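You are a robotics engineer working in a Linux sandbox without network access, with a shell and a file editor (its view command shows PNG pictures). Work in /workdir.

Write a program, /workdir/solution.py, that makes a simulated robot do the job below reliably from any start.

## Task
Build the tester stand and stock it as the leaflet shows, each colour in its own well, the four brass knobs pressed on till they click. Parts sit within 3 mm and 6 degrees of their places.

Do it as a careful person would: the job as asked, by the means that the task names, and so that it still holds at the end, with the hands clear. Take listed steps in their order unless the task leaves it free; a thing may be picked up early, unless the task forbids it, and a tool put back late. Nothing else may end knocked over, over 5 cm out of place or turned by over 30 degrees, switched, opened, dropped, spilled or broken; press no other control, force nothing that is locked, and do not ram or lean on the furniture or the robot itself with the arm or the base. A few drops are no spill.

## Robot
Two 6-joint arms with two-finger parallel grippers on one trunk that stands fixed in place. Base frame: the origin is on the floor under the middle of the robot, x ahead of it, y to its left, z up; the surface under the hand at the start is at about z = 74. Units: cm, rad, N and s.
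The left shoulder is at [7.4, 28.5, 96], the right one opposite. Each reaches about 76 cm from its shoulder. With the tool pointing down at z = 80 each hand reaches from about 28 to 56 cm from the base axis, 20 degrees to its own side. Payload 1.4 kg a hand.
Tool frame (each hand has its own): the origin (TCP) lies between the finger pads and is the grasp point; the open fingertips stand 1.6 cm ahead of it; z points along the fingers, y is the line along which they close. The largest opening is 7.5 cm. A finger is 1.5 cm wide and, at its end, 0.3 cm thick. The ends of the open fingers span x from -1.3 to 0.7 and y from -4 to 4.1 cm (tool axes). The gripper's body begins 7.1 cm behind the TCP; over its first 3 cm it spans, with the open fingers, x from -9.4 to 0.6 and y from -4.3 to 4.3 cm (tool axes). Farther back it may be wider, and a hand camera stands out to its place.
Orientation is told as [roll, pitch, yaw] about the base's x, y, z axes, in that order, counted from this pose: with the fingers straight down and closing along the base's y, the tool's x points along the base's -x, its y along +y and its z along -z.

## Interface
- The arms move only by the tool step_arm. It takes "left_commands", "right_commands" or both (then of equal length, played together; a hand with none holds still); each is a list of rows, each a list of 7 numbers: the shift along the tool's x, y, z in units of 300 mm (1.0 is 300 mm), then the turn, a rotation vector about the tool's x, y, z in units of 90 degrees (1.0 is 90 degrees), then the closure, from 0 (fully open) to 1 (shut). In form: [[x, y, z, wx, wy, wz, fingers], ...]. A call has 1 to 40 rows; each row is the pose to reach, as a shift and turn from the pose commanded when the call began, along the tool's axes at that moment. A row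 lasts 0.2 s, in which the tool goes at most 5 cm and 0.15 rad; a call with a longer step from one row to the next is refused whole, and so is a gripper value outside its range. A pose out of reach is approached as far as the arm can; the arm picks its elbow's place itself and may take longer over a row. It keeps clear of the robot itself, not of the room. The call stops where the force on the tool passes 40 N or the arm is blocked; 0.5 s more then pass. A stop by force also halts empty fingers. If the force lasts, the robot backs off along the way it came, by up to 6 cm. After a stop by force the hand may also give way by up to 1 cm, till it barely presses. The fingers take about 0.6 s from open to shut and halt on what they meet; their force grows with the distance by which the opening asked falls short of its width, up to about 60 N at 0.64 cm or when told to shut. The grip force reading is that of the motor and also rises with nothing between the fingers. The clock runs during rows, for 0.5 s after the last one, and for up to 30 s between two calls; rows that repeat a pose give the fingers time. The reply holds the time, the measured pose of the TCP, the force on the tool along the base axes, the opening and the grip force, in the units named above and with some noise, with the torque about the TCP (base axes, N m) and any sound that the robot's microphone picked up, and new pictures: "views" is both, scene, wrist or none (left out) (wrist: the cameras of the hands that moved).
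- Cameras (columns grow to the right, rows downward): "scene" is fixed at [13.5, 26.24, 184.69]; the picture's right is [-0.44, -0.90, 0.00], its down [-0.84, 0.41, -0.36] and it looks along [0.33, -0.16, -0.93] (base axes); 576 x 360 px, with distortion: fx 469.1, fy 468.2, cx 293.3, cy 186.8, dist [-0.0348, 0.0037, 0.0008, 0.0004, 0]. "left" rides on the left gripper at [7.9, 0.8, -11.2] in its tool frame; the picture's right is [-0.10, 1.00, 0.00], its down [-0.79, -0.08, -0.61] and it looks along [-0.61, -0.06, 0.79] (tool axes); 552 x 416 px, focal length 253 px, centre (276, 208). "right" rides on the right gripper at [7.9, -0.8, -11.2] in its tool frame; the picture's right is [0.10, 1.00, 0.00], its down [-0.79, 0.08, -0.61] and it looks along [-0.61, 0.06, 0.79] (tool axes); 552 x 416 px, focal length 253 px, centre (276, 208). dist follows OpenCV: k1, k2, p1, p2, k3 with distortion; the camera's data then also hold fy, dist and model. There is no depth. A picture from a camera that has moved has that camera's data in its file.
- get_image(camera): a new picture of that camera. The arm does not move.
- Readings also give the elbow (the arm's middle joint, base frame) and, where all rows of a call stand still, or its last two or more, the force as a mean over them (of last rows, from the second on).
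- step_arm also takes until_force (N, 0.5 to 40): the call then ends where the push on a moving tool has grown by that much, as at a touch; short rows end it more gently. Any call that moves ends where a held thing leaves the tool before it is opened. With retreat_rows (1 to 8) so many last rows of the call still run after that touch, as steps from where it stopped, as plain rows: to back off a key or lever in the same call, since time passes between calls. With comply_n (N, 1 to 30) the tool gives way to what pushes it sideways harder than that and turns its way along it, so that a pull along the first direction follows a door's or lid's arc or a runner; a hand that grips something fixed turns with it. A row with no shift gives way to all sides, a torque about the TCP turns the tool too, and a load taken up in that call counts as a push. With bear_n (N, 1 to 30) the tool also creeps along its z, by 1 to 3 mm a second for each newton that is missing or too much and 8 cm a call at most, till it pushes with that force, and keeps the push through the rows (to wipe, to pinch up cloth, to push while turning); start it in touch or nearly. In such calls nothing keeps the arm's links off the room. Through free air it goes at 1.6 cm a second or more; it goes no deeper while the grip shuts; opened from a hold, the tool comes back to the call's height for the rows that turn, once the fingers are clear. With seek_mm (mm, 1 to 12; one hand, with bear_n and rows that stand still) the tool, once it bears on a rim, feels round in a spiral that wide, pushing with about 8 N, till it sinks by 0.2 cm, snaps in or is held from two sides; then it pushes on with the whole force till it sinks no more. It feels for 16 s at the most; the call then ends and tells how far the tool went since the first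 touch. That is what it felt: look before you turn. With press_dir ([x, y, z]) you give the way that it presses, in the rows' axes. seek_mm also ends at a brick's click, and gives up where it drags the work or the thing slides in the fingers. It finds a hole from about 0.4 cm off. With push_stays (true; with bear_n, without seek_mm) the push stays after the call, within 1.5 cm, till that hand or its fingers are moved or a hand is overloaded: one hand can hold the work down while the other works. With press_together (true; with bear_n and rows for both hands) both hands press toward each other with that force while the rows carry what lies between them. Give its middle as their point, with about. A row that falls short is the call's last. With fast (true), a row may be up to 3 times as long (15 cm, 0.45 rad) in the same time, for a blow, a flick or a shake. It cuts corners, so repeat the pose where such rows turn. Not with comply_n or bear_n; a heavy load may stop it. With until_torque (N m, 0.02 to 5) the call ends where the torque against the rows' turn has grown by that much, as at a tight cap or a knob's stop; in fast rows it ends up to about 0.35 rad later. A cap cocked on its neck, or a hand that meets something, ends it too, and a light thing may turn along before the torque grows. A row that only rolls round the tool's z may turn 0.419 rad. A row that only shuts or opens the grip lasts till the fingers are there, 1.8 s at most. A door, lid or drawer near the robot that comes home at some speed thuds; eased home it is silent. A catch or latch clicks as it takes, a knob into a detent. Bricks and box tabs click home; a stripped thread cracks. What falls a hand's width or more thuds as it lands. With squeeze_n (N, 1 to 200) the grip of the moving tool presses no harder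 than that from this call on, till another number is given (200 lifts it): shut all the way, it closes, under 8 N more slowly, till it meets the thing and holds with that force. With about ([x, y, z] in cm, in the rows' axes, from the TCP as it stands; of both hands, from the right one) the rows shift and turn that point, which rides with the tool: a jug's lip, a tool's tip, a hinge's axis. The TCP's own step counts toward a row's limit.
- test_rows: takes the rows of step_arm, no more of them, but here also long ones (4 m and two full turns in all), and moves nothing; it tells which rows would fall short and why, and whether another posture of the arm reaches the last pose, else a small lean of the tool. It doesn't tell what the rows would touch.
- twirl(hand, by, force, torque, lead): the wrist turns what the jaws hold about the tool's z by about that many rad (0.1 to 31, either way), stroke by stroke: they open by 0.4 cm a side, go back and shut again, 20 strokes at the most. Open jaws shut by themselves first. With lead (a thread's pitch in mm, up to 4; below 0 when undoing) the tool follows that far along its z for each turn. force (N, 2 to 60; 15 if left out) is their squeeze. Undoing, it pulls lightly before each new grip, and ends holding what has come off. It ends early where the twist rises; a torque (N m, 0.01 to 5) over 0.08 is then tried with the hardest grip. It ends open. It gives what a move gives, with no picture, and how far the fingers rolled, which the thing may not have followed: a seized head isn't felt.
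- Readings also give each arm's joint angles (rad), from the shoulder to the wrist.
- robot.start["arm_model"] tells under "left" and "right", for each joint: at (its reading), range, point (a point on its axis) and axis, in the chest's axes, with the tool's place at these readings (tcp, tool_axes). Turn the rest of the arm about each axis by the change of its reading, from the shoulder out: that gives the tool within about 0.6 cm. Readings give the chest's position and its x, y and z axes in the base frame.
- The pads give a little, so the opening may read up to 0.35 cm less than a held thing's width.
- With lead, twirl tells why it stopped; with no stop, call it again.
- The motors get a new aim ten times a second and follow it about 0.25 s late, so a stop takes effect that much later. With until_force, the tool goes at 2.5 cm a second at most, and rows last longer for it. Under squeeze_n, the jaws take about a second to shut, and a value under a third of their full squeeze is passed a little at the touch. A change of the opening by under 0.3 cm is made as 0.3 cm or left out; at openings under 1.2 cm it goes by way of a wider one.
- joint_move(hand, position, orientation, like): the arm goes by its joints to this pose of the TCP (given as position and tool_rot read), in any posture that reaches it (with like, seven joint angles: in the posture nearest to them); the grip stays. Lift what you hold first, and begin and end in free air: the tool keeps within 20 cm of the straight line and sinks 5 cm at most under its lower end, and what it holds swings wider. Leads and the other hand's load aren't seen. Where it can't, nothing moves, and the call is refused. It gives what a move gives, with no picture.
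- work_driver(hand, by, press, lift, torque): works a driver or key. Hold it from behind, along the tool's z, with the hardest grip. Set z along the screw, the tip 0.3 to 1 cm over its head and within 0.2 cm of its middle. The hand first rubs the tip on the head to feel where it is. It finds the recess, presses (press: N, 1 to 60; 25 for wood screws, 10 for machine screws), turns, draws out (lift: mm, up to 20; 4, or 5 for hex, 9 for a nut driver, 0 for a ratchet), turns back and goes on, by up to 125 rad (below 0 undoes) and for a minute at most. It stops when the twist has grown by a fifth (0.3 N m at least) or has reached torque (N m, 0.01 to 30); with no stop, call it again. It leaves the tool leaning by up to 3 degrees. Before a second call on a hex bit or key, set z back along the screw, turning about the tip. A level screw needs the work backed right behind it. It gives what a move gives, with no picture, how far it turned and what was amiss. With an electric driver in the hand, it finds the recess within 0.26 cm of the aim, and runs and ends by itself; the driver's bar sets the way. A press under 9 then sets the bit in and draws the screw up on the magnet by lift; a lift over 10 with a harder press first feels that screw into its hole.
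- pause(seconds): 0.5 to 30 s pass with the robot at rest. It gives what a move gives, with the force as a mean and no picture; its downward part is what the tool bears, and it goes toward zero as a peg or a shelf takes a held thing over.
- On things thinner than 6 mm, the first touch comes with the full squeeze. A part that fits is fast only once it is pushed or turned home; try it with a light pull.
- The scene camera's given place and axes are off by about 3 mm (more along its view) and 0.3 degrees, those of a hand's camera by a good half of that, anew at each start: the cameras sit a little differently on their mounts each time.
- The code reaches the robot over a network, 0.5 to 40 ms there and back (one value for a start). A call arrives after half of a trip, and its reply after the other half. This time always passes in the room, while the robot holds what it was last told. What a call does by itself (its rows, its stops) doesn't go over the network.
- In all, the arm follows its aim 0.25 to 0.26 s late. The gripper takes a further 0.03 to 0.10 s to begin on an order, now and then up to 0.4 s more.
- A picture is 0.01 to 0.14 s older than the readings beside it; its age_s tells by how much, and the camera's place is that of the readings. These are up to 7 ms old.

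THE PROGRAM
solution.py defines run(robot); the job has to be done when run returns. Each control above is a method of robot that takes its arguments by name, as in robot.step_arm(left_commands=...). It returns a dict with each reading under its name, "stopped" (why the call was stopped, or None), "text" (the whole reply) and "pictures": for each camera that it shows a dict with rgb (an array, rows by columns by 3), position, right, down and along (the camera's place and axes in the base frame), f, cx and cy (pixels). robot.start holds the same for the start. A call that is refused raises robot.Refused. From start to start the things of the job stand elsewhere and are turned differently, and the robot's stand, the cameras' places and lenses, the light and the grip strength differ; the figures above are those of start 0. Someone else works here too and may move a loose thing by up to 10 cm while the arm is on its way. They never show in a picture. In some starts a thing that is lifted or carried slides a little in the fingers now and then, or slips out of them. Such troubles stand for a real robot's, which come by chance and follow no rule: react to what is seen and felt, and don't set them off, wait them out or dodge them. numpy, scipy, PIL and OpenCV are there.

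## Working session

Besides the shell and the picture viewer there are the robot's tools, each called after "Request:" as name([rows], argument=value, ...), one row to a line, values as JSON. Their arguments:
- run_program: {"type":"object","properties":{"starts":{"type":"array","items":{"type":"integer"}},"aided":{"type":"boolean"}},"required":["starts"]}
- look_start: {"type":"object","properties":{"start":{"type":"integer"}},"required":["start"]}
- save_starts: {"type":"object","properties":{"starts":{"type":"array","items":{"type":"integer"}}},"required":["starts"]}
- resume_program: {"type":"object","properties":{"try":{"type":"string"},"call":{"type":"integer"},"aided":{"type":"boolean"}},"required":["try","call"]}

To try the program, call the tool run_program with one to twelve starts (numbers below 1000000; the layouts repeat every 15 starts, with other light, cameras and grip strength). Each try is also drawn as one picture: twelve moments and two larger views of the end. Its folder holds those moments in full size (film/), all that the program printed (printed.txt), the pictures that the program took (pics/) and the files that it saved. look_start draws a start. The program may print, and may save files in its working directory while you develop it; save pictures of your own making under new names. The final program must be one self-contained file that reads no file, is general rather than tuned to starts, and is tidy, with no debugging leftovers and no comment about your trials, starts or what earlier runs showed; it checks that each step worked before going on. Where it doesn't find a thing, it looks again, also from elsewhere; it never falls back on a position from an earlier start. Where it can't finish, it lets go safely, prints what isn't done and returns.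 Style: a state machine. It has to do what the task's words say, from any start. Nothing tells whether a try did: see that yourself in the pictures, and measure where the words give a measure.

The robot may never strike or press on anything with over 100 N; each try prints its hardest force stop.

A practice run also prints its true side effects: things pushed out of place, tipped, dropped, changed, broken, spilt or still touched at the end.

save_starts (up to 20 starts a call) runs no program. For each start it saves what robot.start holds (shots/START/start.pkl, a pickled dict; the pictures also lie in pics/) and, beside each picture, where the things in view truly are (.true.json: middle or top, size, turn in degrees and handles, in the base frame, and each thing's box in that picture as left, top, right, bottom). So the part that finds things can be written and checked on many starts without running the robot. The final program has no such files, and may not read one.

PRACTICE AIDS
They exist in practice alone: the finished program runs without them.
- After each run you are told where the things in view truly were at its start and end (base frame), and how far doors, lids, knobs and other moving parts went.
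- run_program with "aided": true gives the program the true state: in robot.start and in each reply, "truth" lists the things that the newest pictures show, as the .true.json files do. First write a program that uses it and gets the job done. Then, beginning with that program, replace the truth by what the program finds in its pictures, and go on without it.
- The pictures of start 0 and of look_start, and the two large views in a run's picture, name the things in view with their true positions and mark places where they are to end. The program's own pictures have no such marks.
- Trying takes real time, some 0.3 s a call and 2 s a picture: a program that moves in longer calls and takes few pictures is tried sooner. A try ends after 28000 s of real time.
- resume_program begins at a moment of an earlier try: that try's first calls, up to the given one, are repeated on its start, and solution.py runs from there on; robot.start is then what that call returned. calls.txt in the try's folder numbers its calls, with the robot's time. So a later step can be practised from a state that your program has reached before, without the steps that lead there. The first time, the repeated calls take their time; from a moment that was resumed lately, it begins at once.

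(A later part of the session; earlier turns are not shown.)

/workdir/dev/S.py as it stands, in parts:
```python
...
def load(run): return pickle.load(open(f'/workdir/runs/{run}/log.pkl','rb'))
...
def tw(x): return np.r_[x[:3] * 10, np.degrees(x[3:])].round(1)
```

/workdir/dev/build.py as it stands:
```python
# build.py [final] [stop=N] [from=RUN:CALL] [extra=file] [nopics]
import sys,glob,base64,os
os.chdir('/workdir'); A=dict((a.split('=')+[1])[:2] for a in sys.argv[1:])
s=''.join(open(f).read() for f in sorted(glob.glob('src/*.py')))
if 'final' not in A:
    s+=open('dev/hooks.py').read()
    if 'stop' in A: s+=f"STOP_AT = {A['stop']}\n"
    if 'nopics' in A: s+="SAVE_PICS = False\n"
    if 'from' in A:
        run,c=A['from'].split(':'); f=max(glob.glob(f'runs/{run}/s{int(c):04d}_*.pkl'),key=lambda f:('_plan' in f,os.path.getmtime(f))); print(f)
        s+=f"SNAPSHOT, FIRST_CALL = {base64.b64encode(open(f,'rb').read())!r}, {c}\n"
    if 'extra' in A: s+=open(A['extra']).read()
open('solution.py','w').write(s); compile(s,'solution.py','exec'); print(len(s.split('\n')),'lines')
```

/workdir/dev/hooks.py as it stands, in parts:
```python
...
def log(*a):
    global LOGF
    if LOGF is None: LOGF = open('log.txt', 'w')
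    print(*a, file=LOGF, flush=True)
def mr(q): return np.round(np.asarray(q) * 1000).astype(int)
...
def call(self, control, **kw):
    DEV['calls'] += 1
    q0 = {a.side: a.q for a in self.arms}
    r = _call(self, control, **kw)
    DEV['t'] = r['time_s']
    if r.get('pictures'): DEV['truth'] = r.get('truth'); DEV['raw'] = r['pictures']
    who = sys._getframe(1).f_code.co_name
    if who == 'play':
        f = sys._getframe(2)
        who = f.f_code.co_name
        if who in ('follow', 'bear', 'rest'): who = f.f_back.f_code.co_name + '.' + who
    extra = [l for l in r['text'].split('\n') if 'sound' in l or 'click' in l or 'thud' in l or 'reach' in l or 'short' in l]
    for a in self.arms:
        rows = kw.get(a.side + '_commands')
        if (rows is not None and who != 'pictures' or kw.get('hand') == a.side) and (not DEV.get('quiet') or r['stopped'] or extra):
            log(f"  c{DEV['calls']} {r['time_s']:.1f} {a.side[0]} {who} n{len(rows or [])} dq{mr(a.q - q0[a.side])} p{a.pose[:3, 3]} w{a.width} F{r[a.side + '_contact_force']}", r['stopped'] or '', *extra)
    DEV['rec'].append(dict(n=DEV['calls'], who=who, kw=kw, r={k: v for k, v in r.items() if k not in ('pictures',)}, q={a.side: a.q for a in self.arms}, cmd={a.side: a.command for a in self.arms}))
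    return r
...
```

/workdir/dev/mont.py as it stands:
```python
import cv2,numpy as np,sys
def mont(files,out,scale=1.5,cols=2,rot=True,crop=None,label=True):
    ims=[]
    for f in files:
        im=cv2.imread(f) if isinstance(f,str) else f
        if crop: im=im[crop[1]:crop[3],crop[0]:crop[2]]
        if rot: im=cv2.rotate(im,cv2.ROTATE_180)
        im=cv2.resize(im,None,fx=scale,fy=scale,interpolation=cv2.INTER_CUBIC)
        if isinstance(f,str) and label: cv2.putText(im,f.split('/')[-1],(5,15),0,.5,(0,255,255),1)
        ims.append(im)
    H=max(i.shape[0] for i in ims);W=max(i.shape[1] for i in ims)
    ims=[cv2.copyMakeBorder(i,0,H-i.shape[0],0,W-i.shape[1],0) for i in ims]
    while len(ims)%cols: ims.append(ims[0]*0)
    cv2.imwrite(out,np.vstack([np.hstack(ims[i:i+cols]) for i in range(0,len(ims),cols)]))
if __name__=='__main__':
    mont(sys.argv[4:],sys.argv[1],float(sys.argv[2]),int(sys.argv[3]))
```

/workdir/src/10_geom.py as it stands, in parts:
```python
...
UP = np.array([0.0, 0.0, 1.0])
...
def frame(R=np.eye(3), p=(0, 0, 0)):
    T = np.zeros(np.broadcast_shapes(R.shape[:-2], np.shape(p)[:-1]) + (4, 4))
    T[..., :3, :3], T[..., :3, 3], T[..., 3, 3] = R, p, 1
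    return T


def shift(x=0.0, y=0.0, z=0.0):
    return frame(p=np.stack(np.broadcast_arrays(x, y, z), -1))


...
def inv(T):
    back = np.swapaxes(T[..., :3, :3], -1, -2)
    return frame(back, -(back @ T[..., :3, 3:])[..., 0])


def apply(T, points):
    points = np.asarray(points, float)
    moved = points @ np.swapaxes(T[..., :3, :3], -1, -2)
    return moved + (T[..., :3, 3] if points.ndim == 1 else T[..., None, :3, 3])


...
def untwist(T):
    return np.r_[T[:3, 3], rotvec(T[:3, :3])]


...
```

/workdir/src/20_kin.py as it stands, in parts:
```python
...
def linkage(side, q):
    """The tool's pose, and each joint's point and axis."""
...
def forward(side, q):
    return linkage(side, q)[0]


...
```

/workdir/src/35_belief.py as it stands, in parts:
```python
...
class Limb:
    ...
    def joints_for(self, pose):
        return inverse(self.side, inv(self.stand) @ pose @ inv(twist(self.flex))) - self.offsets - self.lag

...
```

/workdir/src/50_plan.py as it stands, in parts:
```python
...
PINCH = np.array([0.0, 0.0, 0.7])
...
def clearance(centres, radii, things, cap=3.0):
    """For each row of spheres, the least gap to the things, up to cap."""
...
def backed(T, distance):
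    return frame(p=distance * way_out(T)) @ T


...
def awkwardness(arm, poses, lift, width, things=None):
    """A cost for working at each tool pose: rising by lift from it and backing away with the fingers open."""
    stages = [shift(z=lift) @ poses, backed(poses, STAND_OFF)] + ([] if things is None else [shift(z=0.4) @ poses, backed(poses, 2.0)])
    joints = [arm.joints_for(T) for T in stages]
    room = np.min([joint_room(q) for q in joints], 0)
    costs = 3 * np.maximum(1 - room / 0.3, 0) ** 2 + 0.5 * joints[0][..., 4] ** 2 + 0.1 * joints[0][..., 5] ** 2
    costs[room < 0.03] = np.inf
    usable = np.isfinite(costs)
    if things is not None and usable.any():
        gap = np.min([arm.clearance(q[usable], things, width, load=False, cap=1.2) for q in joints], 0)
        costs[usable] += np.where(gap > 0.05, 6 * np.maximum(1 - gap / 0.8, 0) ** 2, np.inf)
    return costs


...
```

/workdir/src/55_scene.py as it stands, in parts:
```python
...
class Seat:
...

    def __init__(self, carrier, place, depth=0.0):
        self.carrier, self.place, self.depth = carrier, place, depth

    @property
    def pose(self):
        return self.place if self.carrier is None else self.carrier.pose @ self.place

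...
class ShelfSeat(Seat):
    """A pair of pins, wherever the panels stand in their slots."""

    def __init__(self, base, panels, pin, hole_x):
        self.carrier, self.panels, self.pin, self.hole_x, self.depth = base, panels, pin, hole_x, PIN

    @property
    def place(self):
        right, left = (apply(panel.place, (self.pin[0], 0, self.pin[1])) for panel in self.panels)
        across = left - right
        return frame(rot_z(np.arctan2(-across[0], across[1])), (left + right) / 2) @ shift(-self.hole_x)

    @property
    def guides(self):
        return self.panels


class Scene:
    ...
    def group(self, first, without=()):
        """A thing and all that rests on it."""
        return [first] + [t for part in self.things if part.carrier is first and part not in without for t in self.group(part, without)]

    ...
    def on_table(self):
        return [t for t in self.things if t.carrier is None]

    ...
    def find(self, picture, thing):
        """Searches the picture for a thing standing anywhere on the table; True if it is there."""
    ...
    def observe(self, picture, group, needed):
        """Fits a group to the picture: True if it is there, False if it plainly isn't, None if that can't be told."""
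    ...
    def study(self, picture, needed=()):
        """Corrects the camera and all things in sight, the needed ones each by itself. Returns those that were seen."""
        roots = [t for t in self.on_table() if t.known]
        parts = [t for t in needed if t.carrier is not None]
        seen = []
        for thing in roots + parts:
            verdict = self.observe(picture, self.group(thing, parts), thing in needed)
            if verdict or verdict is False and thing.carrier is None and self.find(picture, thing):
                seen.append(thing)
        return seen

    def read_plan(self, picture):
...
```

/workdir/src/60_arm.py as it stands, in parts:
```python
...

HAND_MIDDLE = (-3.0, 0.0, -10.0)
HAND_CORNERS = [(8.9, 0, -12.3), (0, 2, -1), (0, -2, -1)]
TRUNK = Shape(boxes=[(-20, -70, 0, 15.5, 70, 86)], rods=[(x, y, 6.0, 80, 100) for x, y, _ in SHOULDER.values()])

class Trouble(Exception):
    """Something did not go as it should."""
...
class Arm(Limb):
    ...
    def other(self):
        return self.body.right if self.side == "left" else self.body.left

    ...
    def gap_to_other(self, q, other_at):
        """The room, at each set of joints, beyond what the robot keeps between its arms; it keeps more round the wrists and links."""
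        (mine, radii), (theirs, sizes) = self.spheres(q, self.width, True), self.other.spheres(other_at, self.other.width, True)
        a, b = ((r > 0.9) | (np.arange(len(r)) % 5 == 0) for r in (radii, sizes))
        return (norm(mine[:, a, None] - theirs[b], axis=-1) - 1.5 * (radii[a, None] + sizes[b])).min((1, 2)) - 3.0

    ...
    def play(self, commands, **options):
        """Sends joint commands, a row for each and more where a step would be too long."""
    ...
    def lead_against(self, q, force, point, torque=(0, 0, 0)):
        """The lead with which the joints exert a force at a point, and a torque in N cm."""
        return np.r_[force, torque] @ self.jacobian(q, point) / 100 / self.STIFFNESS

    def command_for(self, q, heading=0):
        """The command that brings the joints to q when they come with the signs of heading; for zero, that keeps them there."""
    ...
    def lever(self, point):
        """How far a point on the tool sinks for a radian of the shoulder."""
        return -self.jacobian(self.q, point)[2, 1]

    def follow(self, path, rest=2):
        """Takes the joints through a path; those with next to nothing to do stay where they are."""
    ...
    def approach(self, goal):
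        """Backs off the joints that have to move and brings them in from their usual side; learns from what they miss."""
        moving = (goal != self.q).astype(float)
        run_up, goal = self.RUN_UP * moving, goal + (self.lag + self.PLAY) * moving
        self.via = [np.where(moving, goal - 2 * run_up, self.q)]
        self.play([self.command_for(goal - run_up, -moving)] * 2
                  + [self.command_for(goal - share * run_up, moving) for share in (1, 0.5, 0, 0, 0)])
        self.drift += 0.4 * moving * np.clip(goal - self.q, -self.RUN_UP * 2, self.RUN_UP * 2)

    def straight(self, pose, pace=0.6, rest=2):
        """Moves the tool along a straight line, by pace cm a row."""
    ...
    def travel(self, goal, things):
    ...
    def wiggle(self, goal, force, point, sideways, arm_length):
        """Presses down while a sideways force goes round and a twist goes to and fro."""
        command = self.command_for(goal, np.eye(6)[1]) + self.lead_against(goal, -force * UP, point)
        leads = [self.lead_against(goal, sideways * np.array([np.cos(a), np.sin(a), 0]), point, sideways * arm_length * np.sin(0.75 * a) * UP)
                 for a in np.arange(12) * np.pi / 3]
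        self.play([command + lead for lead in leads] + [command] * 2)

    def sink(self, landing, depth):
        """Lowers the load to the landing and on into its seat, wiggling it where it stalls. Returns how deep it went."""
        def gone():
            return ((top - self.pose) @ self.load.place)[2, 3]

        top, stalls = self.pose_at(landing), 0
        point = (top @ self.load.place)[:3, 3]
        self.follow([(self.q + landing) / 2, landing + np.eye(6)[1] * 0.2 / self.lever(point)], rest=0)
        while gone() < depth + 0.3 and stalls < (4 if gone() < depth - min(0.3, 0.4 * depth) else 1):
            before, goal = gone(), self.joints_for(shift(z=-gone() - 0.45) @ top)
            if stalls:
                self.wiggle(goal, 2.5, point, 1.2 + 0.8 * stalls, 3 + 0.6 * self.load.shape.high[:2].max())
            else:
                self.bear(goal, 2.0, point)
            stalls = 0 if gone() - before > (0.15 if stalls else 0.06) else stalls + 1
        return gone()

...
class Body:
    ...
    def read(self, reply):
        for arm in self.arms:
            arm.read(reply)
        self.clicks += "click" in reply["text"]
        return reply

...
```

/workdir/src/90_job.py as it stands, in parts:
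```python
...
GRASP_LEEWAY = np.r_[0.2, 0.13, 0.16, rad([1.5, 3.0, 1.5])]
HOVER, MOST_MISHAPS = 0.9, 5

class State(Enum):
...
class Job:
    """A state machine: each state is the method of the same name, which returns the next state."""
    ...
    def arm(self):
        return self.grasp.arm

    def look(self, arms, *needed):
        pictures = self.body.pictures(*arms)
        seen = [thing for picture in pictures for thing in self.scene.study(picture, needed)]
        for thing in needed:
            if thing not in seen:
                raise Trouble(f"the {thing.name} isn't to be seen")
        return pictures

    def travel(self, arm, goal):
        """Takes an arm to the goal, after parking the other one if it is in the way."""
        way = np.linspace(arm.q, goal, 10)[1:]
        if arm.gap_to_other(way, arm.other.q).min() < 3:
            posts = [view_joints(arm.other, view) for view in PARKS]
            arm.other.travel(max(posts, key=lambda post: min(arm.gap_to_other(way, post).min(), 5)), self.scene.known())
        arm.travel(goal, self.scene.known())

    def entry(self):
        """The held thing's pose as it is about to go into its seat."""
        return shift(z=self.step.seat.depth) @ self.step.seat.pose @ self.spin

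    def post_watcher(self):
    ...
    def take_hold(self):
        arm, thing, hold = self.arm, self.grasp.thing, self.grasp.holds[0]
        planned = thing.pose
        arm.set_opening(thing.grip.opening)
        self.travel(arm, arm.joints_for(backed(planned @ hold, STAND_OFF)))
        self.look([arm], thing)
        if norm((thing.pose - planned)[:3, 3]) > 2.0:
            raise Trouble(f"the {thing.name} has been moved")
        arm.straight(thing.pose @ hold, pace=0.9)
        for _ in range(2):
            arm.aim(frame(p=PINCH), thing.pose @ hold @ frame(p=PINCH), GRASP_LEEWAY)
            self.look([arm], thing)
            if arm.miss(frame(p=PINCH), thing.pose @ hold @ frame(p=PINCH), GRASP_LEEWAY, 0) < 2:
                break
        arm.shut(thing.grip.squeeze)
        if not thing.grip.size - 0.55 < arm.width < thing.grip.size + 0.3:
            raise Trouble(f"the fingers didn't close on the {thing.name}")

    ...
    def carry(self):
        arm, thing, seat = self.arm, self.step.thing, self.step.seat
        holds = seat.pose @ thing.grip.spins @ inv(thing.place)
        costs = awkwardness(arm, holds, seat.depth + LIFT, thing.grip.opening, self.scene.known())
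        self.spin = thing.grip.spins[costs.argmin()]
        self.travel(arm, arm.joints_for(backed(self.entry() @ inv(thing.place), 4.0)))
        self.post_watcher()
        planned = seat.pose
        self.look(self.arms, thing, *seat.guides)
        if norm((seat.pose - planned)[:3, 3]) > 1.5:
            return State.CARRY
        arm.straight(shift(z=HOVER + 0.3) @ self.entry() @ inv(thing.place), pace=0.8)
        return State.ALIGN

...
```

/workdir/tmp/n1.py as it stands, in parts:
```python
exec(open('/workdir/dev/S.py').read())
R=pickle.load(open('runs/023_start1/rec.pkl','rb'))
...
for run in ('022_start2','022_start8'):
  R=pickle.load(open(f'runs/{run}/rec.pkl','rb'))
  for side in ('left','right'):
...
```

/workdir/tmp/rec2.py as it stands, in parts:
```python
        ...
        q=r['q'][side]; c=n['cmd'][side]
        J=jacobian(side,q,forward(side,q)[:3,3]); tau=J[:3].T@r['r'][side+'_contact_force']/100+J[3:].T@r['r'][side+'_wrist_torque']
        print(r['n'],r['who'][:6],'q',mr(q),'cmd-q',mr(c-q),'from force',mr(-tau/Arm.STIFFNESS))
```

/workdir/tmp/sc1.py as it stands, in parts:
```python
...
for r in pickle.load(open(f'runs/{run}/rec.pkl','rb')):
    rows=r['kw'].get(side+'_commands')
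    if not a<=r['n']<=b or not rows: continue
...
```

View /workdir/tmp/m.png

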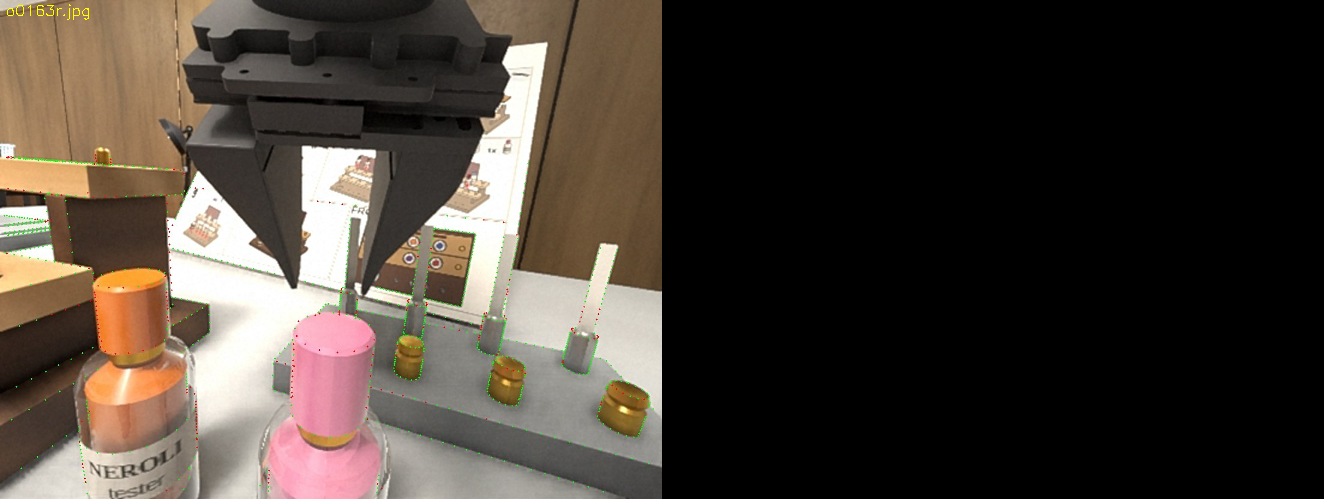

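```bash
cd /workdir; grep -h "drift" runs/022_start2/log.txt runs/022_start8/log.txt runs/022_start3/log.txt| sed 's/.*app //' | awk 'NR%3==0' | cut -c1-110 | head -50
```

```text
045 left[ 0  1  2 -1  0  1] [-0.4  0.2 -1. ] drift[ 0 -2  2 -1 -1 -1]
01345 left[ 0  0 -1  4  0  5] [-0.6  0.4  0.1] drift[ 1 -2  2 -2  0  2]
0345 left[-3 -3  8 -8  6 -1] [ 2.9 -1.  -0.2] drift[ 1  0  0 -3  3  0]
0345 left[-1  0  0  3  1 -1] [-0.1 -0.7 -0. ] drift[-1 -1  0 -3  3 -2]
012345 left[ -3  -3 -36  17   4   3] [ 2.  -3.9 11.5] drift[ 2 -3 -5  4  3  2]
0345 left[0 3 5 0 2 3] [-1.   0.2 -2.7] drift[ 2 -4 -5  1  4  3]
045 left[ 1  5 -5  5  5  4] [-0.5 -0.3 -1.1] drift[ 3 -7 -5 -6  6  0]
0345 left[-1  3 -7  8  1  0] [-1.1 -0.4  0.2] drift[ 1 -7 -5  2  5 -3]
01345 left[0 0 2 4 2 3] [-1.3  0.6 -0.7] drift[ 2 -7 -5  5  4  0]
3 left[ 0 -1 -4 -1  0 -1] [ 0.9 -0.5  1.6] drift[ 2 -7 -5  5  4  1]
01345 left[ 2  1  1 -6  1  2] [1.3 0.2 0.1] drift[ 1 -1  1 -2 -1  0]
3 left[0 0 0 6 2 1] [-1.2  0.6 -0.9] drift[ 1 -1  1  6  0  0]
012345 left[-1  2 -4  3 -3  3] [ 0.2  0.  -0.2] drift[ 0 -1 -4  0  2  1]
045 left[-1 -1  2 -2  1  2] [ 0.2 -0.3  0.1] drift[-2  0 -4  0  3  2]
0345 left[ 0 -1  3  1 -5  0] [-1.1  0.5 -0.3] drift[ 0  0 -4  3  1  1]
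3 left[ 2  1 -2 -3  3  2] [1.2 0.7 0.2] drift[ 0  0 -4  1  0  1]
3 left[ 1  2 -2 -2  0  0] [ 0.8  0.5 -0.2] drift[ 1 -1  1  5  0  0]
0345 left[  2  -1   3 -12   6   2] [0.7 1.6 0.5] drift[ 0  0 -4 -2  2  1]
3 left[ 0  0  1 -3 -1 -1] [0.4 0.4 0.1] drift[ 1  2 -4 -8  1  0]
0345 left[ 1  0 -1 -5  4  1] [ 1.1  0.5 -0. ] drift[  2   2  -4 -12   4   0]
3 left[ 1  1 -3 -2 -1 -2] [0.9 0.7 0.3] drift[  2   2  -4 -17   4   0]
0345 left[-1  1 -2 -2  1 -1] [ 1.5 -0.2  0.1] drift[  1   2  -4 -23   6  -1]
0345 left[-1  2 -2 -1  0 -4] [ 1.2 -0.4 -0. ] drift[  0   2  -4 -27   8  -2]
01345 left[ 6 19  2 60 -2  5] [-16.9  -2.5 -11.6] drift[ 5 12  3 -5  7  2]
012345 left[ 1  5 26 24  5  5] [-13.6  -4.9 -10.8] drift[ 7 26  9 27  9  9]
012345 left[ 3  5 25 17  8  8] [-12.1  -3.9 -10.4] drift[ 9 39 16 57 15 16]
012345 left[-2  7 32 13 -8  2] [-13.3  -4.1 -11.9] drift[11 48 28 78 19 22]
012345 left[ 2  4 24 12 12 11] [-10.2  -4.2  -9.7] drift[ 10  61  41 101  21  29]
01345 left[ 2 16  3 21 17  7] [ -6.8  -3.9 -10.1] drift[ 13  78  48 121  39  38]
012345 left[ 3  4 17 -1 19  2] [-4.7 -3.4 -7.6] drift[ 14  90  54 133  59  41]
012345 left[ 0 11 14  7 19 -5] [ -5.6  -4.9 -10.6] drift[ 13 107  66 144  76  36]
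01345 left[ 0 10 12  9 24 -2] [-5.1 -5.1 -9.7] drift[ 13 118  71 152 103  33]
01345 left[ 1  5 11  6 26  0] [-3.7 -4.7 -7.4] drift[ 14 125  77 155 134  33]
01345 left[-7 14  8 12  6  2] [-4.6 -5.6 -9.1] drift[  8 137  86 166 146  34]
01345 left[-3 13  1 18 15  4] [-3.8 -4.9 -8. ] drift[  4 150  91 180 164  39]
012345 left[-1  0 20 -7 21  6] [-3.4 -4.6 -7. ] drift[  2 157  98 184 186  46]
045 left[ 0  0  6 -4  1  3] [-0.7  0.3 -1.9] drift[ 3 -5  1 -1  1  2]
0345 left[-1  0 -1 -2 -4 -4] [ 0.6 -0.7  0.7] drift[ 3 -4  1 -2 -2  1]
123 left[ -1  -1 -11   1   0   0] [2.5 1.  4. ] drift[  0  -2 -13   3   0   0]
123 left[ 0 -5 -6  1 -1  0] [1.4 1.7 5.2] drift[  0  -5 -12  -4   2  -1]
123 left[ -2  -8  41 -13  -1  -1] [-4.3 -4.8 -8.5] drift[  0  -6 -14  -4   2  -1]
012345 left[  3  13 -14  14   1   1] [-1.6  0.4 -3.9] drift[  2  -3 -11   1   3   0]
3 left[ 1 -1 -7 -1  1  0] [1.5 1.4 3.1] drift[ 1 -5 -6  3  3  0]
0345 left[ 2  3 -3  0  4  4] [ 0.2  0.6 -0.4] drift[  2  -1 -13   3   5   0]
012345 left[-1 -2 15 -4  3  2] [-3.6 -1.7 -3.5] drift[ 1 -5 -7 -4  6  1]
0345 left[-6  2  0  6 -4 -2] [-2.2 -2.4 -2. ] drift[ 0 -4  1  1 -3  0]
01345 left[ 8  8 -1 -5  6  1] [ 1.9  2.8 -3.2] drift[ 1  0  1  1 -2 -1]
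01345 left[-3  3  0 -7  0  1] [-0.1 -1.8 -0.4] drift[ 1  1  1 -1 -1 -1]
01345 left[-2  1  1  0 -1 -2] [-0.6 -0.5 -0.6] drift[ 1  1  1 -1 -2 -4]
0345 left[ 0  1 11  4 -1 -2] [-1.5 -3.7 -4.8] drift[ 1 -5 -7  1  4  1]
```

```bash
cd /workdir; python3 - <<'E'
import re
def sub(f,a,b):
    s=open(f).read(); assert s.count(a)==1,(f,a,s.count(a)); open(f,'w').write(s.replace(a,b))
f='src/50_plan.py'
sub(f,'''    costs = 3 * np.maximum(1 - room / 0.3, 0) ** 2 + 0.5 * joints[0][..., 4] ** 2 + 0.1 * joints[0][..., 5] ** 2
    costs[room < 0.03] = np.inf
    usable = np.isfinite(costs)
    if things is not None and usable.any():
        gap = np.min([arm.clearance(q[usable], things, width, load=False, cap=1.2) for q in joints], 0)
        costs[usable] += np.where(gap > 0.05, 6 * np.maximum(1 - gap / 0.8, 0) ** 2, np.inf)
    return costs
''','''    _, _, elbow, _, bend, roll = np.moveaxis(joints[0], -1, 0)
    costs = 3 * np.maximum(1 - room / 0.3, 0) ** 2 + 3 * np.maximum(1.1 - elbow, 0) ** 2 + 0.5 * bend ** 2 + 0.1 * roll ** 2
    costs[room < 0.03] = np.inf
    usable = np.isfinite(costs)
    if things is not None and usable.any():
        gap = np.min([arm.clearance(q[usable], things, width, load=False, cap=1.2) for q in joints], 0)
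        sight = apply(poses[usable], np.linspace(arm.camera.place[:3, 3], PINCH, 18)[1:-3])
        costs[usable] += np.where(gap > 0.05, 6 * np.maximum(1 - gap / 0.8, 0) ** 2, np.inf)
        costs[usable] += 2 * np.clip(1 - clearance(sight, np.zeros(14), things, cap=0.7) / 0.7, 0, 1)
    return costs
''')
sub(f,'''"""A cost for working at each tool pose: rising by lift from it and backing away with the fingers open."""''','''"""A cost for working at each tool pose: seeing between the fingers, rising by lift and backing away with the fingers open."""''')
f='src/55_scene.py'
sub(f,'''        """Corrects the camera and all things in sight, the needed ones each by itself. Returns those that were seen."""
        roots = [t for t in self.on_table() if t.known]
        parts = [t for t in needed if t.carrier is not None]
        seen = []
        for thing in roots + parts:
            verdict = self.observe(picture, self.group(thing, parts), thing in needed)
            if verdict or verdict is False and thing.carrier is None and self.find(picture, thing):
                seen.append(thing)
        return seen
''','''        """Corrects the camera and all things in sight, the needed ones each by itself. Returns the verdict on each."""
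        roots = [t for t in self.on_table() if t.known]
        parts = [t for t in needed if t.carrier is not None]
        verdicts = {}
        for thing in roots + parts:
            verdicts[thing] = self.observe(picture, self.group(thing, parts), thing in needed)
            if verdicts[thing] is False and thing.carrier is None:
                verdicts[thing] = self.find(picture, thing)
        return verdicts
''')
sub(f,'''    def __init__(self, carrier, place, depth=0.0):
        self.carrier, self.place, self.depth = carrier, place, depth
''','''    way_in = np.zeros(3)

    def __init__(self, carrier, place, depth=0.0):
        self.carrier, self.place, self.depth = carrier, place, depth
''')
sub(f,'''    """A pair of pins, wherever the panels stand in their slots."""

''','''    """A pair of pins, wherever the panels stand in their slots. The shelf comes in from the front, clear of the step behind."""

    way_in = np.array([-1.3, 0, 0])

''')
f='src/60_arm.py'
sub(f,'''        self.drift += 0.4 * moving * np.clip(goal - self.q, -self.RUN_UP * 2, self.RUN_UP * 2)
''','''        self.drift += 0.25 * moving * np.clip(goal - self.q, -self.RUN_UP, self.RUN_UP)
        self.drift = np.clip(self.drift, -self.RUN_UP, self.RUN_UP)
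''')
sub(f,'''        """Presses down while a sideways force goes round and a twist goes to and fro."""
        command = self.command_for(goal, np.eye(6)[1]) + self.lead_against(goal, -force * UP, point)
        leads = [self.lead_against(goal, sideways * np.array([np.cos(a), np.sin(a), 0]), point, sideways * arm_length * np.sin(0.75 * a) * UP)
                 for a in np.arange(12) * np.pi / 3]
        self.play([command + lead for lead in leads] + [command] * 2)
''','''        """Eases off, then presses down lightly while a sideways force goes round and a twist goes to and fro."""
        command = self.command_for(goal, DOWNWARD) + self.lead_against(goal, -force * UP, point)
        leads = [self.lead_against(goal, sideways * np.array([np.cos(a), np.sin(a), 0]), point, sideways * arm_length * np.sin(0.75 * a) * UP)
                 for a in np.arange(16) * np.pi / 4]
        self.play([self.command_for(goal, -DOWNWARD)] * 2 + [command + lead for lead in leads] + [command] * 2)
''')
sub(f,'''        self.follow([(self.q + landing) / 2, landing + np.eye(6)[1] * 0.2 / self.lever(point)], rest=0)''','''        self.follow([(self.q + landing) / 2, landing + DOWNWARD * 0.2 / self.lever(point)], rest=0)''')
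sub(f,'''            before, goal = gone(), self.joints_for(shift(z=-gone() - 0.45) @ top)
            if stalls:
                self.wiggle(goal, 2.5, point, 1.2 + 0.8 * stalls, 3 + 0.6 * self.load.shape.high[:2].max())
''','''            before, goal = gone(), self.joints_for(shift(z=-gone() - (0.05 if stalls else 0.45)) @ top)
            if stalls:
                self.wiggle(goal, 1.5, point, 1.0 + 0.8 * stalls, 3 + 0.6 * self.load.shape.high[:2].max())
''')
sub(f,'''HAND_MIDDLE = (-3.0, 0.0, -10.0)
''','''HAND_MIDDLE = (-3.0, 0.0, -10.0)
DOWNWARD = np.eye(6)[1]
''')
f='src/90_job.py'
sub(f,'''        pictures = self.body.pictures(*arms)
        seen = [thing for picture in pictures for thing in self.scene.study(picture, needed)]
        for thing in needed:
            if thing not in seen:
                raise Trouble(f"the {thing.name} isn't to be seen")
        return pictures
''','''        """Each needed thing has to be seen or, if it is hidden, what it rests on."""
        pictures = self.body.pictures(*arms)
        verdicts = [self.scene.study(picture, needed) for picture in pictures]
        for thing in needed:
            own, roots = ([verdict.get(t) for verdict in verdicts] for t in (thing, thing.root))
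            if not any(own) and (False in own or not any(roots)):
                raise Trouble(f"the {thing.name} isn't to be seen")
        return pictures
''')
sub(f,'''        if arm.gap_to_other(way, arm.other.q).min() < 3:''','''        if arm.gap_to_other(way, arm.other.q).min() < 1.5:''')
sub(f,'''        arm.straight(thing.pose @ hold, pace=0.9)
''','''        arm.straight(backed(thing.pose @ hold, 0.4), pace=0.9)
''')
sub(f,'''        self.travel(arm, arm.joints_for(backed(self.entry() @ inv(thing.place), 4.0)))
''','''        self.travel(arm, arm.joints_for(backed(self.entry(seat.way_in) @ inv(thing.place), 4.0)))
''')
sub(f,'''        arm.straight(shift(z=HOVER + 0.3) @ self.entry() @ inv(thing.place), pace=0.8)
''','''        arm.straight(self.entry(seat.way_in + HOVER * UP) @ inv(thing.place), pace=0.8, rest=1)
        if seat.way_in.any():
            arm.straight(self.entry(0.15 * seat.way_in + HOVER * UP) @ inv(thing.place))
''')
sub(f,'''    def entry(self):
        """The held thing's pose as it is about to go into its seat."""
        return shift(z=self.step.seat.depth) @ self.step.seat.pose @ self.spin
''','''    def entry(self, offset=(0, 0, 0)):
        """The held thing's pose as it is about to go into its seat."""
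        return self.step.seat.pose @ frame(p=offset + self.step.seat.depth * UP) @ self.spin
''')
sub(f,'HOVER, MOST_MISHAPS = 0.9, 5','HOVER, MOST_MISHAPS = 0.7, 5')
E
python3 dev/build.py from=022_start2:160 stop=11
```

```text
runs/022_start2/s0160_plan.pkl
1969 lines
```

Request:
resume_program(try="022_start2", call=160, aided=true)

```text
start 2: the program ran to its end; ended at 405 s after 37 calls; force stops 0; side effects: tester knob is still touched; picture: runs/024_start2/film.png
truly, at the start (base frame, cm): tester stand base middle [46.2, 0.9, 75.2], turned -83.0 degrees; stepped side panel middle [63.9, 29.4, 80.2], turned -79.0 degrees; stepped side panel middle [65.0, 24.0, 80.2], turned -79.0 degrees; plain shelf middle [28.4, 34.0, 74.7], turned -118.0 degrees; slotted shelf middle [49.0, 36.6, 74.7], turned -90.0 degrees; name board middle [60.5, 39.2, 80.6], turned -79.0 degrees; pink tester middle [48.1, -25.4, 78.1], turned 112.0 degrees; purple tester middle [33.4, -20.3, 78.1], turned -86.0 degrees; red tester middle [51.2, -36.9, 78.1], turned -168.0 degrees; green tester middle [29.4, -32.5, 78.1], turned -13.0 degrees; orange tester middle [48.1, -19.2, 78.1], turned 75.0 degrees; blue tester middle [41.6, -22.1, 78.1], turned -40.0 degrees; blotter holder middle [61.4, -21.6, 78.8], turned -87.0 degrees; blotter holder middle [61.6, -26.1, 78.8], turned -87.0 degrees; blotter holder middle [61.9, -30.6, 78.8], turned -87.0 degrees; blotter holder middle [62.2, -35.1, 78.8], turned -87.0 degrees
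truly, at the end (base frame, cm): tester stand base middle [46.2, 0.9, 75.2], turned -83.0 degrees; stepped side panel middle [45.8, 12.9, 83.4], turned -80.0 degrees; stepped side panel middle [50.7, -11.5, 80.4], turned -83.0 degrees; plain shelf middle [45.4, 0.4, 81.6], turned -79.0 degrees; slotted shelf middle [50.8, 0.7, 86.2], turned -78.0 degrees; name board middle [60.5, 39.2, 80.6], turned -79.0 degrees; pink tester middle [48.1, -25.4, 78.1], turned 112.0 degrees; purple tester middle [33.4, -20.3, 78.1], turned -86.0 degrees; red tester middle [51.2, -36.9, 78.1], turned -168.0 degrees; green tester middle [29.4, -32.5, 78.1], turned -13.0 degrees; orange tester middle [48.1, -19.2, 78.1], turned 75.0 degrees; blue tester middle [41.6, -22.1, 78.1], turned -40.0 degrees; blotter holder middle [61.3, -21.6, 78.8], turned -86.0 degrees; blotter holder middle [61.6, -26.1, 78.8], turned -86.0 degrees; blotter holder middle [61.9, -30.6, 78.8], turned -86.0 degrees; blotter holder middle [62.2, -35.1, 78.8], turned -86.0 degrees
Not done: the side panel isn't to be seen
```

```bash
cd /workdir; cut -c1-230 runs/024_start2/log.txt
```

```text
== c160 t334 PLAN knob (16)
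     right cost 0.7 pinch [0.  0.  1.3] pitch 45 cpu 0.3 
== c160 t334 PICK knob (16)
  c161 340.0 l travel.follow n23 dq[  496 -1201  1260   -16  -348  -897] p[ 28.96  29.84 101.12] w7.42 F[3.3, -1.3, 3.0] 
  c162 344.5 r travel.follow n18 dq[-572  518 -310  -34 -396 -432] p[ 55.8  -23.09  81.46] w3.04 F[-6.2, -1.6, 1.6] 
   pic c163 r: knob 0.98/46/0.7 [ 0.2  0.3  0.2  0.   0.  -0. ]
  c164 347.7 r straight.follow n7 dq[ 20 134 -50 -85  -2   6] p[ 57.12 -21.99  77.76] w3.04 F[-6.6, -1.1, 1.1] 
  c165 app 012345 left[ 2  1 -2 -1 -2 -1] [0.5 1.6 0.2] drift[ 0  0  0 -2  3 -2]
  c166 app 045 left[ 3  2  0 -1  2  8] [-0.4  1.5 -0.8] drift[ 1  0  0 -2  3  0]
  c167 app 045 left[ 3  0 -1  2  2  2] [-0.2  1.1 -0.1] drift[ 1  0  0 -2  4  1]
   pic c168 r: knob 0.87/46/0.4 [-0.   0.1  0.   0.  -0.  -0. ]
     miss 0.7 [-0.2  0.7  0.5 -0.1  0.   0.1] h0.03
  c169 356.5 r shut.rest n6 dq[-2  0 -1  1 -1 -1] p[ 57.49 -21.81  77.64] w1.28 F[-0.4, -0.6, 0.1] 
  c170 358.1 r straight.follow n5 dq[  0 -30  -7  48  -2  -2] p[ 57.3  -21.84  78.67] w1.28 F[-0.1, -0.1, -3.4] 
   pic c171 r: knob 1.00/15/0.4 [-0.1 -0.   0.2  0.1 -0.2  0. ]
== c171 t359 CARRY knob (16)
  c172 365.6 r travel.follow n26 dq[ 731   79 -688  542  370  397] p[48.56 12.71 91.17] w1.28 F[-0.6, -1.2, 0.9] 
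  c173 369.7 l travel.follow n17 dq[   30   140   402 -1004   623   613] p[41.67 23.75 92.87] w7.42 F[-0.2, -1.9, 3.7] 
   pic c174 l: side pa 0.80/64/0.7 [ 0.2 -0.7 -0.1 -0.  -0.1 -0.1]
   pic c174 r: knob 0.93/15/0.2 [ 0.   0.  -0.1  0.   0.  -0. ]; side pa 0.83/36/0.9 [-0.2  0.2  0.3  0.   0.1 -0.1]
  c175 373.0 r straight.follow n5 dq[ -1  92 -40 -63   0   5] p[49.69 13.83 88.11] w1.28 F[-3.7, -5.6, 0.3] 
== c175 t373 ALIGN knob (16)
  c176 app 13 left[ 0 -3  0 -3  1  1] [0.9 0.4 2.6] drift[ 1 -1  0 -2  4  1]
   pic c177 l: side pa 0.78/64/0.6 [ 0.4 -0.5 -0.   0.  -0.1 -0.1]
   pic c177 r: knob 0.87/15/0.2 [ 0.1  0.1 -0.   0.  -0.  -0. ]; side pa 0.92/38/1.0 [-0.   0.4  0.2  0.   0.1  0. ]
     miss 0.9 [ 0.5 -0.3 -0.   0.2 -0.5  0. ] h0.49
== c177 t376 INSERT knob (16)
  c178 377.5 r sink.follow n2 dq[ 0 10  1  0 -1 -1] p[49.7 13.9 87.7] w1.28 F[-3.2, -2.8, 1.4] 
  c179 378.4 r sink.bear n2 dq[  1   1  16 -21   6   1] p[49.69 13.91 87.29] w1.28 F[2.0, 2.9, 1.6] 
  c180 379.4 r sink.bear n2 dq[ -1   5   3 -12  -4   0] p[49.8  13.95 87.03] w1.28 F[0.3, 0.7, 5.5] 
  c181 380.3 r sink.bear n2 dq[-1  1  1 -4 -6 -1] p[49.77 14.05 87.  ] w1.28 F[-3.9, -4.3, 4.6] 
     sunk 0.85 of 0.8000000000000003
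== c181 t380 PRESS knob (16)
  c182 381.5 r press.bear n3 dq[ 1  0  1 -1  3  1] p[49.73 14.08 86.96] w1.28 F[2.6, 3.3, 7.8] 
  c183 382.7 r press.bear n3 dq[ 0  2  2 -2 -2 -1] p[49.71 14.05 86.79] w1.28 F[-0.5, -0.2, 10.2] 
  c184 384.3 r press.bear n3 dq[ 1 -4 -2  4  7  0] p[49.71 14.02 86.88] w1.28 F[-0.3, -1.6, 2.1] stopped in row 3 (right hand): the arm was blocked; the commanded pose is now the measured one
== c184 t384 RECOVER knob (16) TROUBLE the right arm stopped in row 3 (right hand): the arm was blocked; the commanded pose is now the measured one
  c185 385.1 r recover.rest n1 dq[ 0 -2  3 -2  0  0] p[49.7  14.03 86.96] w1.28 F[-3.6, -4.0, 0.6] 
  c186 386.6 r straight.follow n5 dq[  0  -3 -19  38  -1  -2] p[49.53 13.84 87.34] w1.28 F[2.3, 1.3, -5.9] 
   pic c187 r: knob 0.80/15/0.6 [ 0.1  0.  -0.2  0.  -0.1 -0. ]
== c187 t387 CARRY knob (16)
  c188 388.9 r sync n0 dq[0 2 1 0 0 0] p[49.67 13.87 87.12] w1.28 F[4.0, 3.3, 0.0] 
  c189 391.0 r travel.follow n7 dq[   1 -102   54   58   -7    1] p[48.31 12.64 90.13] w1.28 F[7.7, 7.8, -2.0] 
  c190 392.9 l travel.follow n5 dq[-4 -1 -1  4  0 -2] p[41.52 23.71 92.73] w7.42 F[1.4, 1.0, -3.1] 
   pic c191 l: !base 0.54/988/0.6; !base 0.53/988/0.5; !side pa 0.08/64/0.2 [-0.2 -0.1  0.  -0.   0.   0. ]; !side pa 0.38/64/3.3 [-5.3  0.2 -1.2  1.9 -6.3 -1.3]
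   pic c191 r: !base 0.29/220/1.3; !base 0.32/220/1.5; knob 0.73/15/0.3 [ 0.1  0.  -0.1  0.  -0.1 -0. ]; !side pa 0.17/36/0.9 [-6.2  1.8  0.  -0.  -0.   1.1]; !side pa 0.17/36/0.9 [-3.9  1.   0.1 -1.1 -1.2  1.8]
== c191 t394 RECOVER knob (16) TROUBLE the side panel isn't to be seen
  c192 395.9 r recover.rest n1 dq[ 1  1  2  0 -2  1] p[48.1  12.67 90.06] w1.28 F[3.2, 2.4, -0.4] 
  c193 397.5 r straight.follow n5 dq[  1  -4 -26  59 -12   5] p[47.51 12.4  90.41] w1.28 F[-3.0, -1.3, -4.9] 
   pic c194 l: !base 0.44/1053/0.2; !base 0.44/1052/0.2
   pic c194 r: !base 0.30/291/2.5; !base 0.29/261/0.9; knob 0.73/15/0.2 [ 0.   0.  -0.   0.1 -0.1 -0. ]
== c194 t398 CARRY knob (16)
  c195 402.2 r travel.follow n6 dq[ -4   0  20 -34   9   0] p[47.65 12.53 90.13] w1.28 F[4.7, 6.1, -2.0] 
  c196 404.0 l travel.follow n5 dq[ 1 -1 -1  0  0  0] p[41.62 23.71 92.88] w7.42 F[1.6, 1.1, -2.5] 
   pic c197 l: !base 0.49/983/0.3; !base 0.49/983/0.2; !side pa 0.25/64/2.5 [-14.   -5.9  -0.    0.   -0.1   2.4]; !side pa 0.30/64/2.4 [-10.7  -1.4  -1.4   1.9  -4.2   0. ]
   pic c197 r: !base 0.24/256/2.6; !base 0.31/308/4.7; knob 0.73/15/0.2 [ 0.1  0.  -0.   0.1 -0.1 -0. ]; !side pa 0.28/36/1.6 [-11.2   1.6  -0.    0.   -0.    2.4]; !side pa 0.25/36/1.4 [-9.8  2.  -0.4  0.3 -1.   2.5]
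== c197 t405 RECOVER knob (16) TROUBLE the side panel isn't to be seen
== end c197 t405
```

View /workdir/runs/024_start2/film.png

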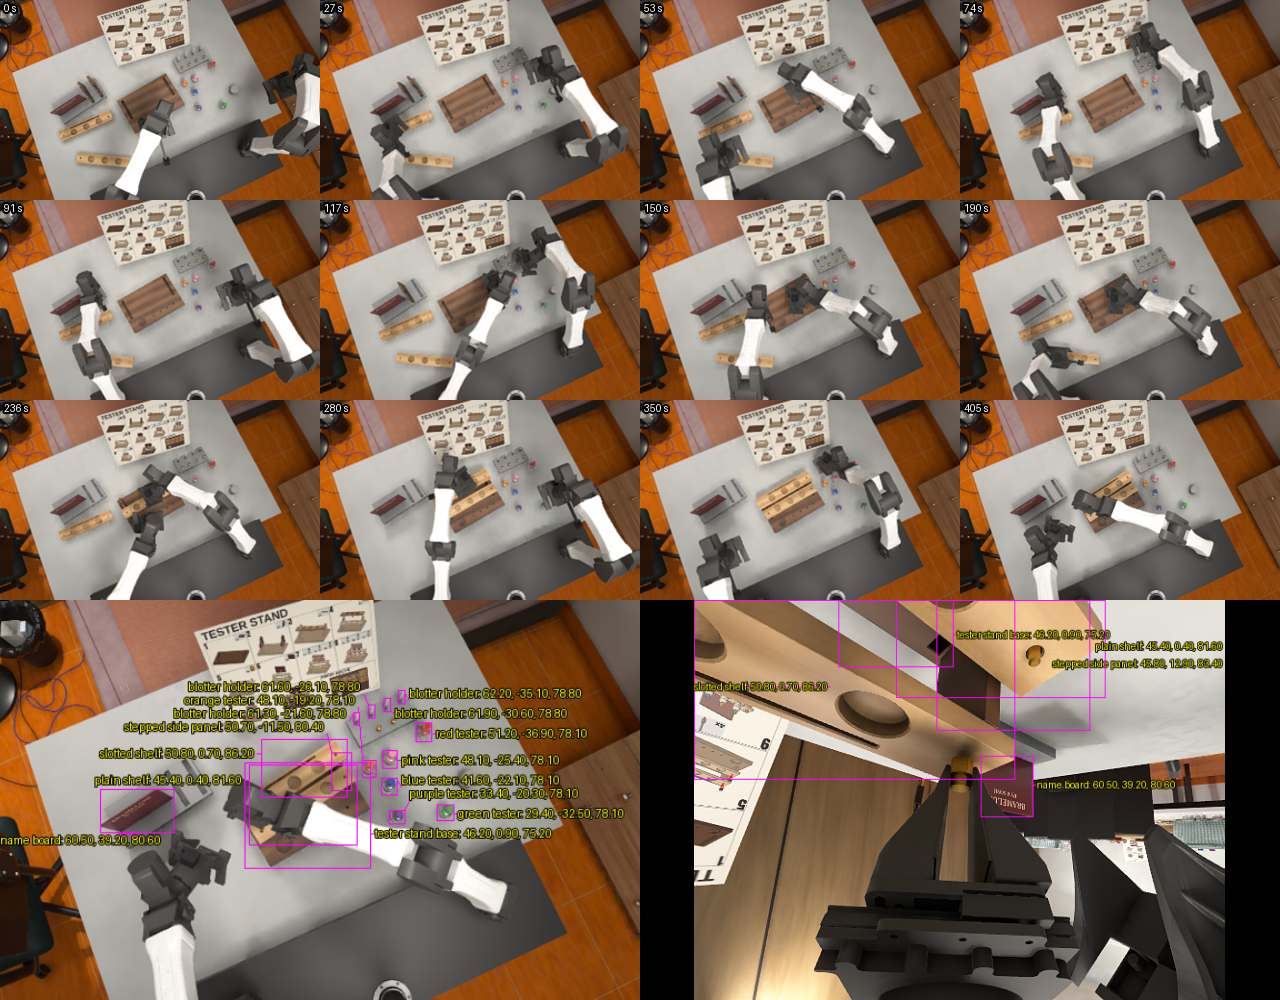

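```bash
cd /workdir; cat > tmp/t1.py <<'E'
exec(open('/workdir/dev/S.py').read())
run,a,b=sys.argv[1],int(sys.argv[2]),int(sys.argv[3])
for r in pickle.load(open(f'runs/{run}/rec.pkl','rb')):
    if a<=r['n']<=b:
        print(r['n'],[l for l in r['r']['text'].split('\n') if not l.startswith(('left_','right_','chest','time_s'))], [k for k in r['r'] if not k.startswith(('left_','right_','chest'))])
        for s in ('left','right'):
            if s+'_commands' in r['kw']: print('   rows',np.array(r['kw'][s+'_commands'])[-1,:6]*np.repeat([30,90],3),'lead before',tw(untwist(inv(forward(s,r['q'][s]))@forward(s,r['cmd'][s]))), r['r'][s+'_wrist_torque'])
E
python3 tmp/t1.py 024_start2 178 186; cat runs/024_start2/calls.txt | tail -22 | cut -c1-200
```

```text
178 ["right joints allow a turn about the tool's z of: [1.92, -2.094]"] ['stopped', 'text', 'time_s', "right joints allow a turn about the tool's z of", 'truth']
   rows [ 0.36  0.03  0.58 -0.07  0.01 -0.07] lead before [ 7.7 -0.9  3.8  0.4  1.2  0.1] [-0.05, 0.08, 0.03]
179 ["right joints allow a turn about the tool's z of: [1.92, -2.094]"] ['stopped', 'text', 'time_s', "right joints allow a turn about the tool's z of", 'truth']
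   rows [ 0.94 -0.04 -0.01 -0.01  1.04 -0.05] lead before [ 8.7 -0.4  6.6  0.1  1.5 -0. ] [-0.05, 0.09, 0.01]
180 ["right joints allow a turn about the tool's z of: [1.92, -2.094]"] ['stopped', 'text', 'time_s', "right joints allow a turn about the tool's z of", 'truth']
   rows [ 1.62  0.07  1.25 -0.38  1.59  0.04] lead before [16.9 -0.8  3.6  0.2  2.7 -0.1] [-0.13, 0.02, -0.06]
181 ["right joints allow a turn about the tool's z of: [1.92, -2.094]"] ['stopped', 'text', 'time_s', "right joints allow a turn about the tool's z of", 'truth']
   rows [ 0.19  0.05  0.18 -0.2   0.02  0.  ] lead before [33.8 -0.5 14.8  0.1  4.4 -0. ] [-0.1, 0.0, -0.01]
182 ["right joints allow a turn about the tool's z of: [1.92, -2.094]"] ['stopped', 'text', 'time_s', "right joints allow a turn about the tool's z of", 'truth']
   rows [ 2.09 -0.34 -0.13  0.79  4.11 -0.1 ] lead before [35.5 -0.  16.2 -0.2  4.4 -0. ] [-0.07, 0.01, -0.01]
183 ["right joints allow a turn about the tool's z of: [1.92, -2.094]"] ['stopped', 'text', 'time_s', "right joints allow a turn about the tool's z of", 'truth']
   rows [ 3.04 -0.19  0.8   0.37  5.37 -0.12] lead before [54.7 -3.6 12.5  0.7  8.4 -0.1] [0.02, 0.02, 0.01]
184 ["right joints allow a turn about the tool's z of: [1.92, -2.094]", 'heard: snap', 'stops so far: 1', 'stopped in row 3 (right hand): the arm was blocked; the commanded pose is now the measured one'] ['stopped', 'text', 'time_s', "right joints allow a turn about the tool's z of", 'heard', 'stops so far', 'stopped in row 3 (right hand)', 'truth']
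   rows [ 3.84 -0.24  0.83  0.47  6.93 -0.14] lead before [87.8 -5.1 17.5  0.7 13.9 -0.3] [-0.13, -0.01, -0.03]
185 ["right joints allow a turn about the tool's z of: [1.92, -2.094]", 'stops so far: 1'] ['stopped', 'text', 'time_s', "right joints allow a turn about the tool's z of", 'stops so far', 'truth']
   rows [-0.23  0.03 -0.07  0.14 -0.39 -0.  ] lead before [ 0.5 -0.2  0.5  0.   0.1  0. ] [0.08, -0.05, 0.03]
186 ["right joints allow a turn about the tool's z of: [1.92, -2.094]", 'stops so far: 1'] ['stopped', 'text', 'time_s', "right joints allow a turn about the tool's z of", 'stops so far', 'truth']
   rows [-2.6   0.13 -2.3  -0.1  -1.49  0.04] lead before [-0.9  0.2  4.3  0.1 -1.2  0.1] [0.11, -0.13, 0.01]
176 375.0 s step_arm
177 375.8 s step_arm
178 377.5 s step_arm
179 378.4 s step_arm
180 379.4 s step_arm
181 380.3 s step_arm
182 381.5 s step_arm
183 382.7 s step_arm
184 384.3 s step_arm
185 385.1 s step_arm
186 386.6 s step_arm
187 387.4 s step_arm
188 388.9 s joint_move
189 391.0 s step_arm
190 392.9 s step_arm
191 393.6 s step_arm
192 395.9 s step_arm
193 397.5 s step_arm
194 398.2 s step_arm
195 402.2 s step_arm
196 404.0 s step_arm
197 404.8 s step_arm
```

```bash
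cd /workdir; python3 - <<'E'
def sub(f,a,b):
    s=open(f).read(); assert s.count(a)==1,(f,a,s.count(a)); open(f,'w').write(s.replace(a,b))
sub('src/60_arm.py','''        self.clicks += "click" in reply["text"]''','''        self.clicks += any(sound in str(reply.get("heard")) for sound in ("snap", "click"))''')
sub('dev/hooks.py',"if 'sound' in l or","if 'heard' in l or")
E
cat > tmp/x7.py <<'E'
def press(self):
    arm, thing = self.arm, self.step.thing
    goal = arm.joints_for(shift(z=-0.2) @ arm.pose); point = thing.pose[:3, 3]
    stiff = point - linkage(arm.side, arm.q + arm.offsets)[1][3]; stiff /= -stiff[2]
    share = {16: 0, 15: 0.3, 14: 0, 13: 0.6}[len(self.steps)]
    way = -UP + share * stiff * (1, 1, 0); log('way', way)
    try:
        for force in range(5, 27, 1):
            lead = arm.lead_against(goal, force * way, point); c = arm.command_for(goal, lead) + lead
            log('F', force, 'lead', mr(c - arm.q), tw(untwist(inv(forward(arm.side, arm.q)) @ forward(arm.side, c))))
            arm.play([c] * 2)
    except Trouble as t: log(t)
    return State.RELEASE
Job.press = press
E
python3 dev/build.py from=022_start2:160 stop=11 extra=tmp/x7.py
```

```text
runs/022_start2/s0160_plan.pkl
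1983 lines
```

Request:
resume_program(try="022_start2", call=160, aided=true)

```text
start 2: the program ran to its end; ended at 421 s after 48 calls; force stops 0; side effects: tester knob is still touched; picture: runs/025_start2/film.png
truly, at the start (base frame, cm): tester stand base middle [46.2, 0.9, 75.2], turned -83.0 degrees; stepped side panel middle [63.9, 29.4, 80.2], turned -79.0 degrees; stepped side panel middle [65.0, 24.0, 80.2], turned -79.0 degrees; plain shelf middle [28.4, 34.0, 74.7], turned -118.0 degrees; slotted shelf middle [49.0, 36.6, 74.7], turned -90.0 degrees; name board middle [60.5, 39.2, 80.6], turned -79.0 degrees; pink tester middle [48.1, -25.4, 78.1], turned 112.0 degrees; purple tester middle [33.4, -20.3, 78.1], turned -86.0 degrees; red tester middle [51.2, -36.9, 78.1], turned -168.0 degrees; green tester middle [29.4, -32.5, 78.1], turned -13.0 degrees; orange tester middle [48.1, -19.2, 78.1], turned 75.0 degrees; blue tester middle [41.6, -22.1, 78.1], turned -40.0 degrees; blotter holder middle [61.4, -21.6, 78.8], turned -87.0 degrees; blotter holder middle [61.6, -26.1, 78.8], turned -87.0 degrees; blotter holder middle [61.9, -30.6, 78.8], turned -87.0 degrees; blotter holder middle [62.2, -35.1, 78.8], turned -87.0 degrees
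truly, at the end (base frame, cm): tester stand base middle [46.2, 0.9, 75.2], turned -83.0 degrees; stepped side panel middle [47.7, 13.7, 80.4], turned -83.0 degrees; stepped side panel middle [50.7, -11.1, 80.4], turned -83.0 degrees; plain shelf middle [46.4, 1.0, 80.1], turned -83.0 degrees; slotted shelf middle [51.8, 1.6, 84.5], turned -83.0 degrees; name board middle [60.5, 39.2, 80.6], turned -79.0 degrees; pink tester middle [48.1, -25.4, 78.1], turned 112.0 degrees; purple tester middle [33.4, -20.3, 78.1], turned -86.0 degrees; red tester middle [51.2, -36.9, 78.1], turned -168.0 degrees; green tester middle [29.4, -32.5, 78.1], turned -13.0 degrees; orange tester middle [48.1, -19.2, 78.1], turned 75.0 degrees; blue tester middle [41.6, -22.1, 78.1], turned -40.0 degrees; blotter holder middle [61.2, -21.6, 78.8], turned -86.0 degrees; blotter holder middle [61.5, -26.1, 78.8], turned -86.0 degrees; blotter holder middle [61.8, -30.6, 78.8], turned -86.0 degrees; blotter holder middle [62.1, -35.1, 78.8], turned -86.0 degrees
Not done: the knob isn't to be seen
```

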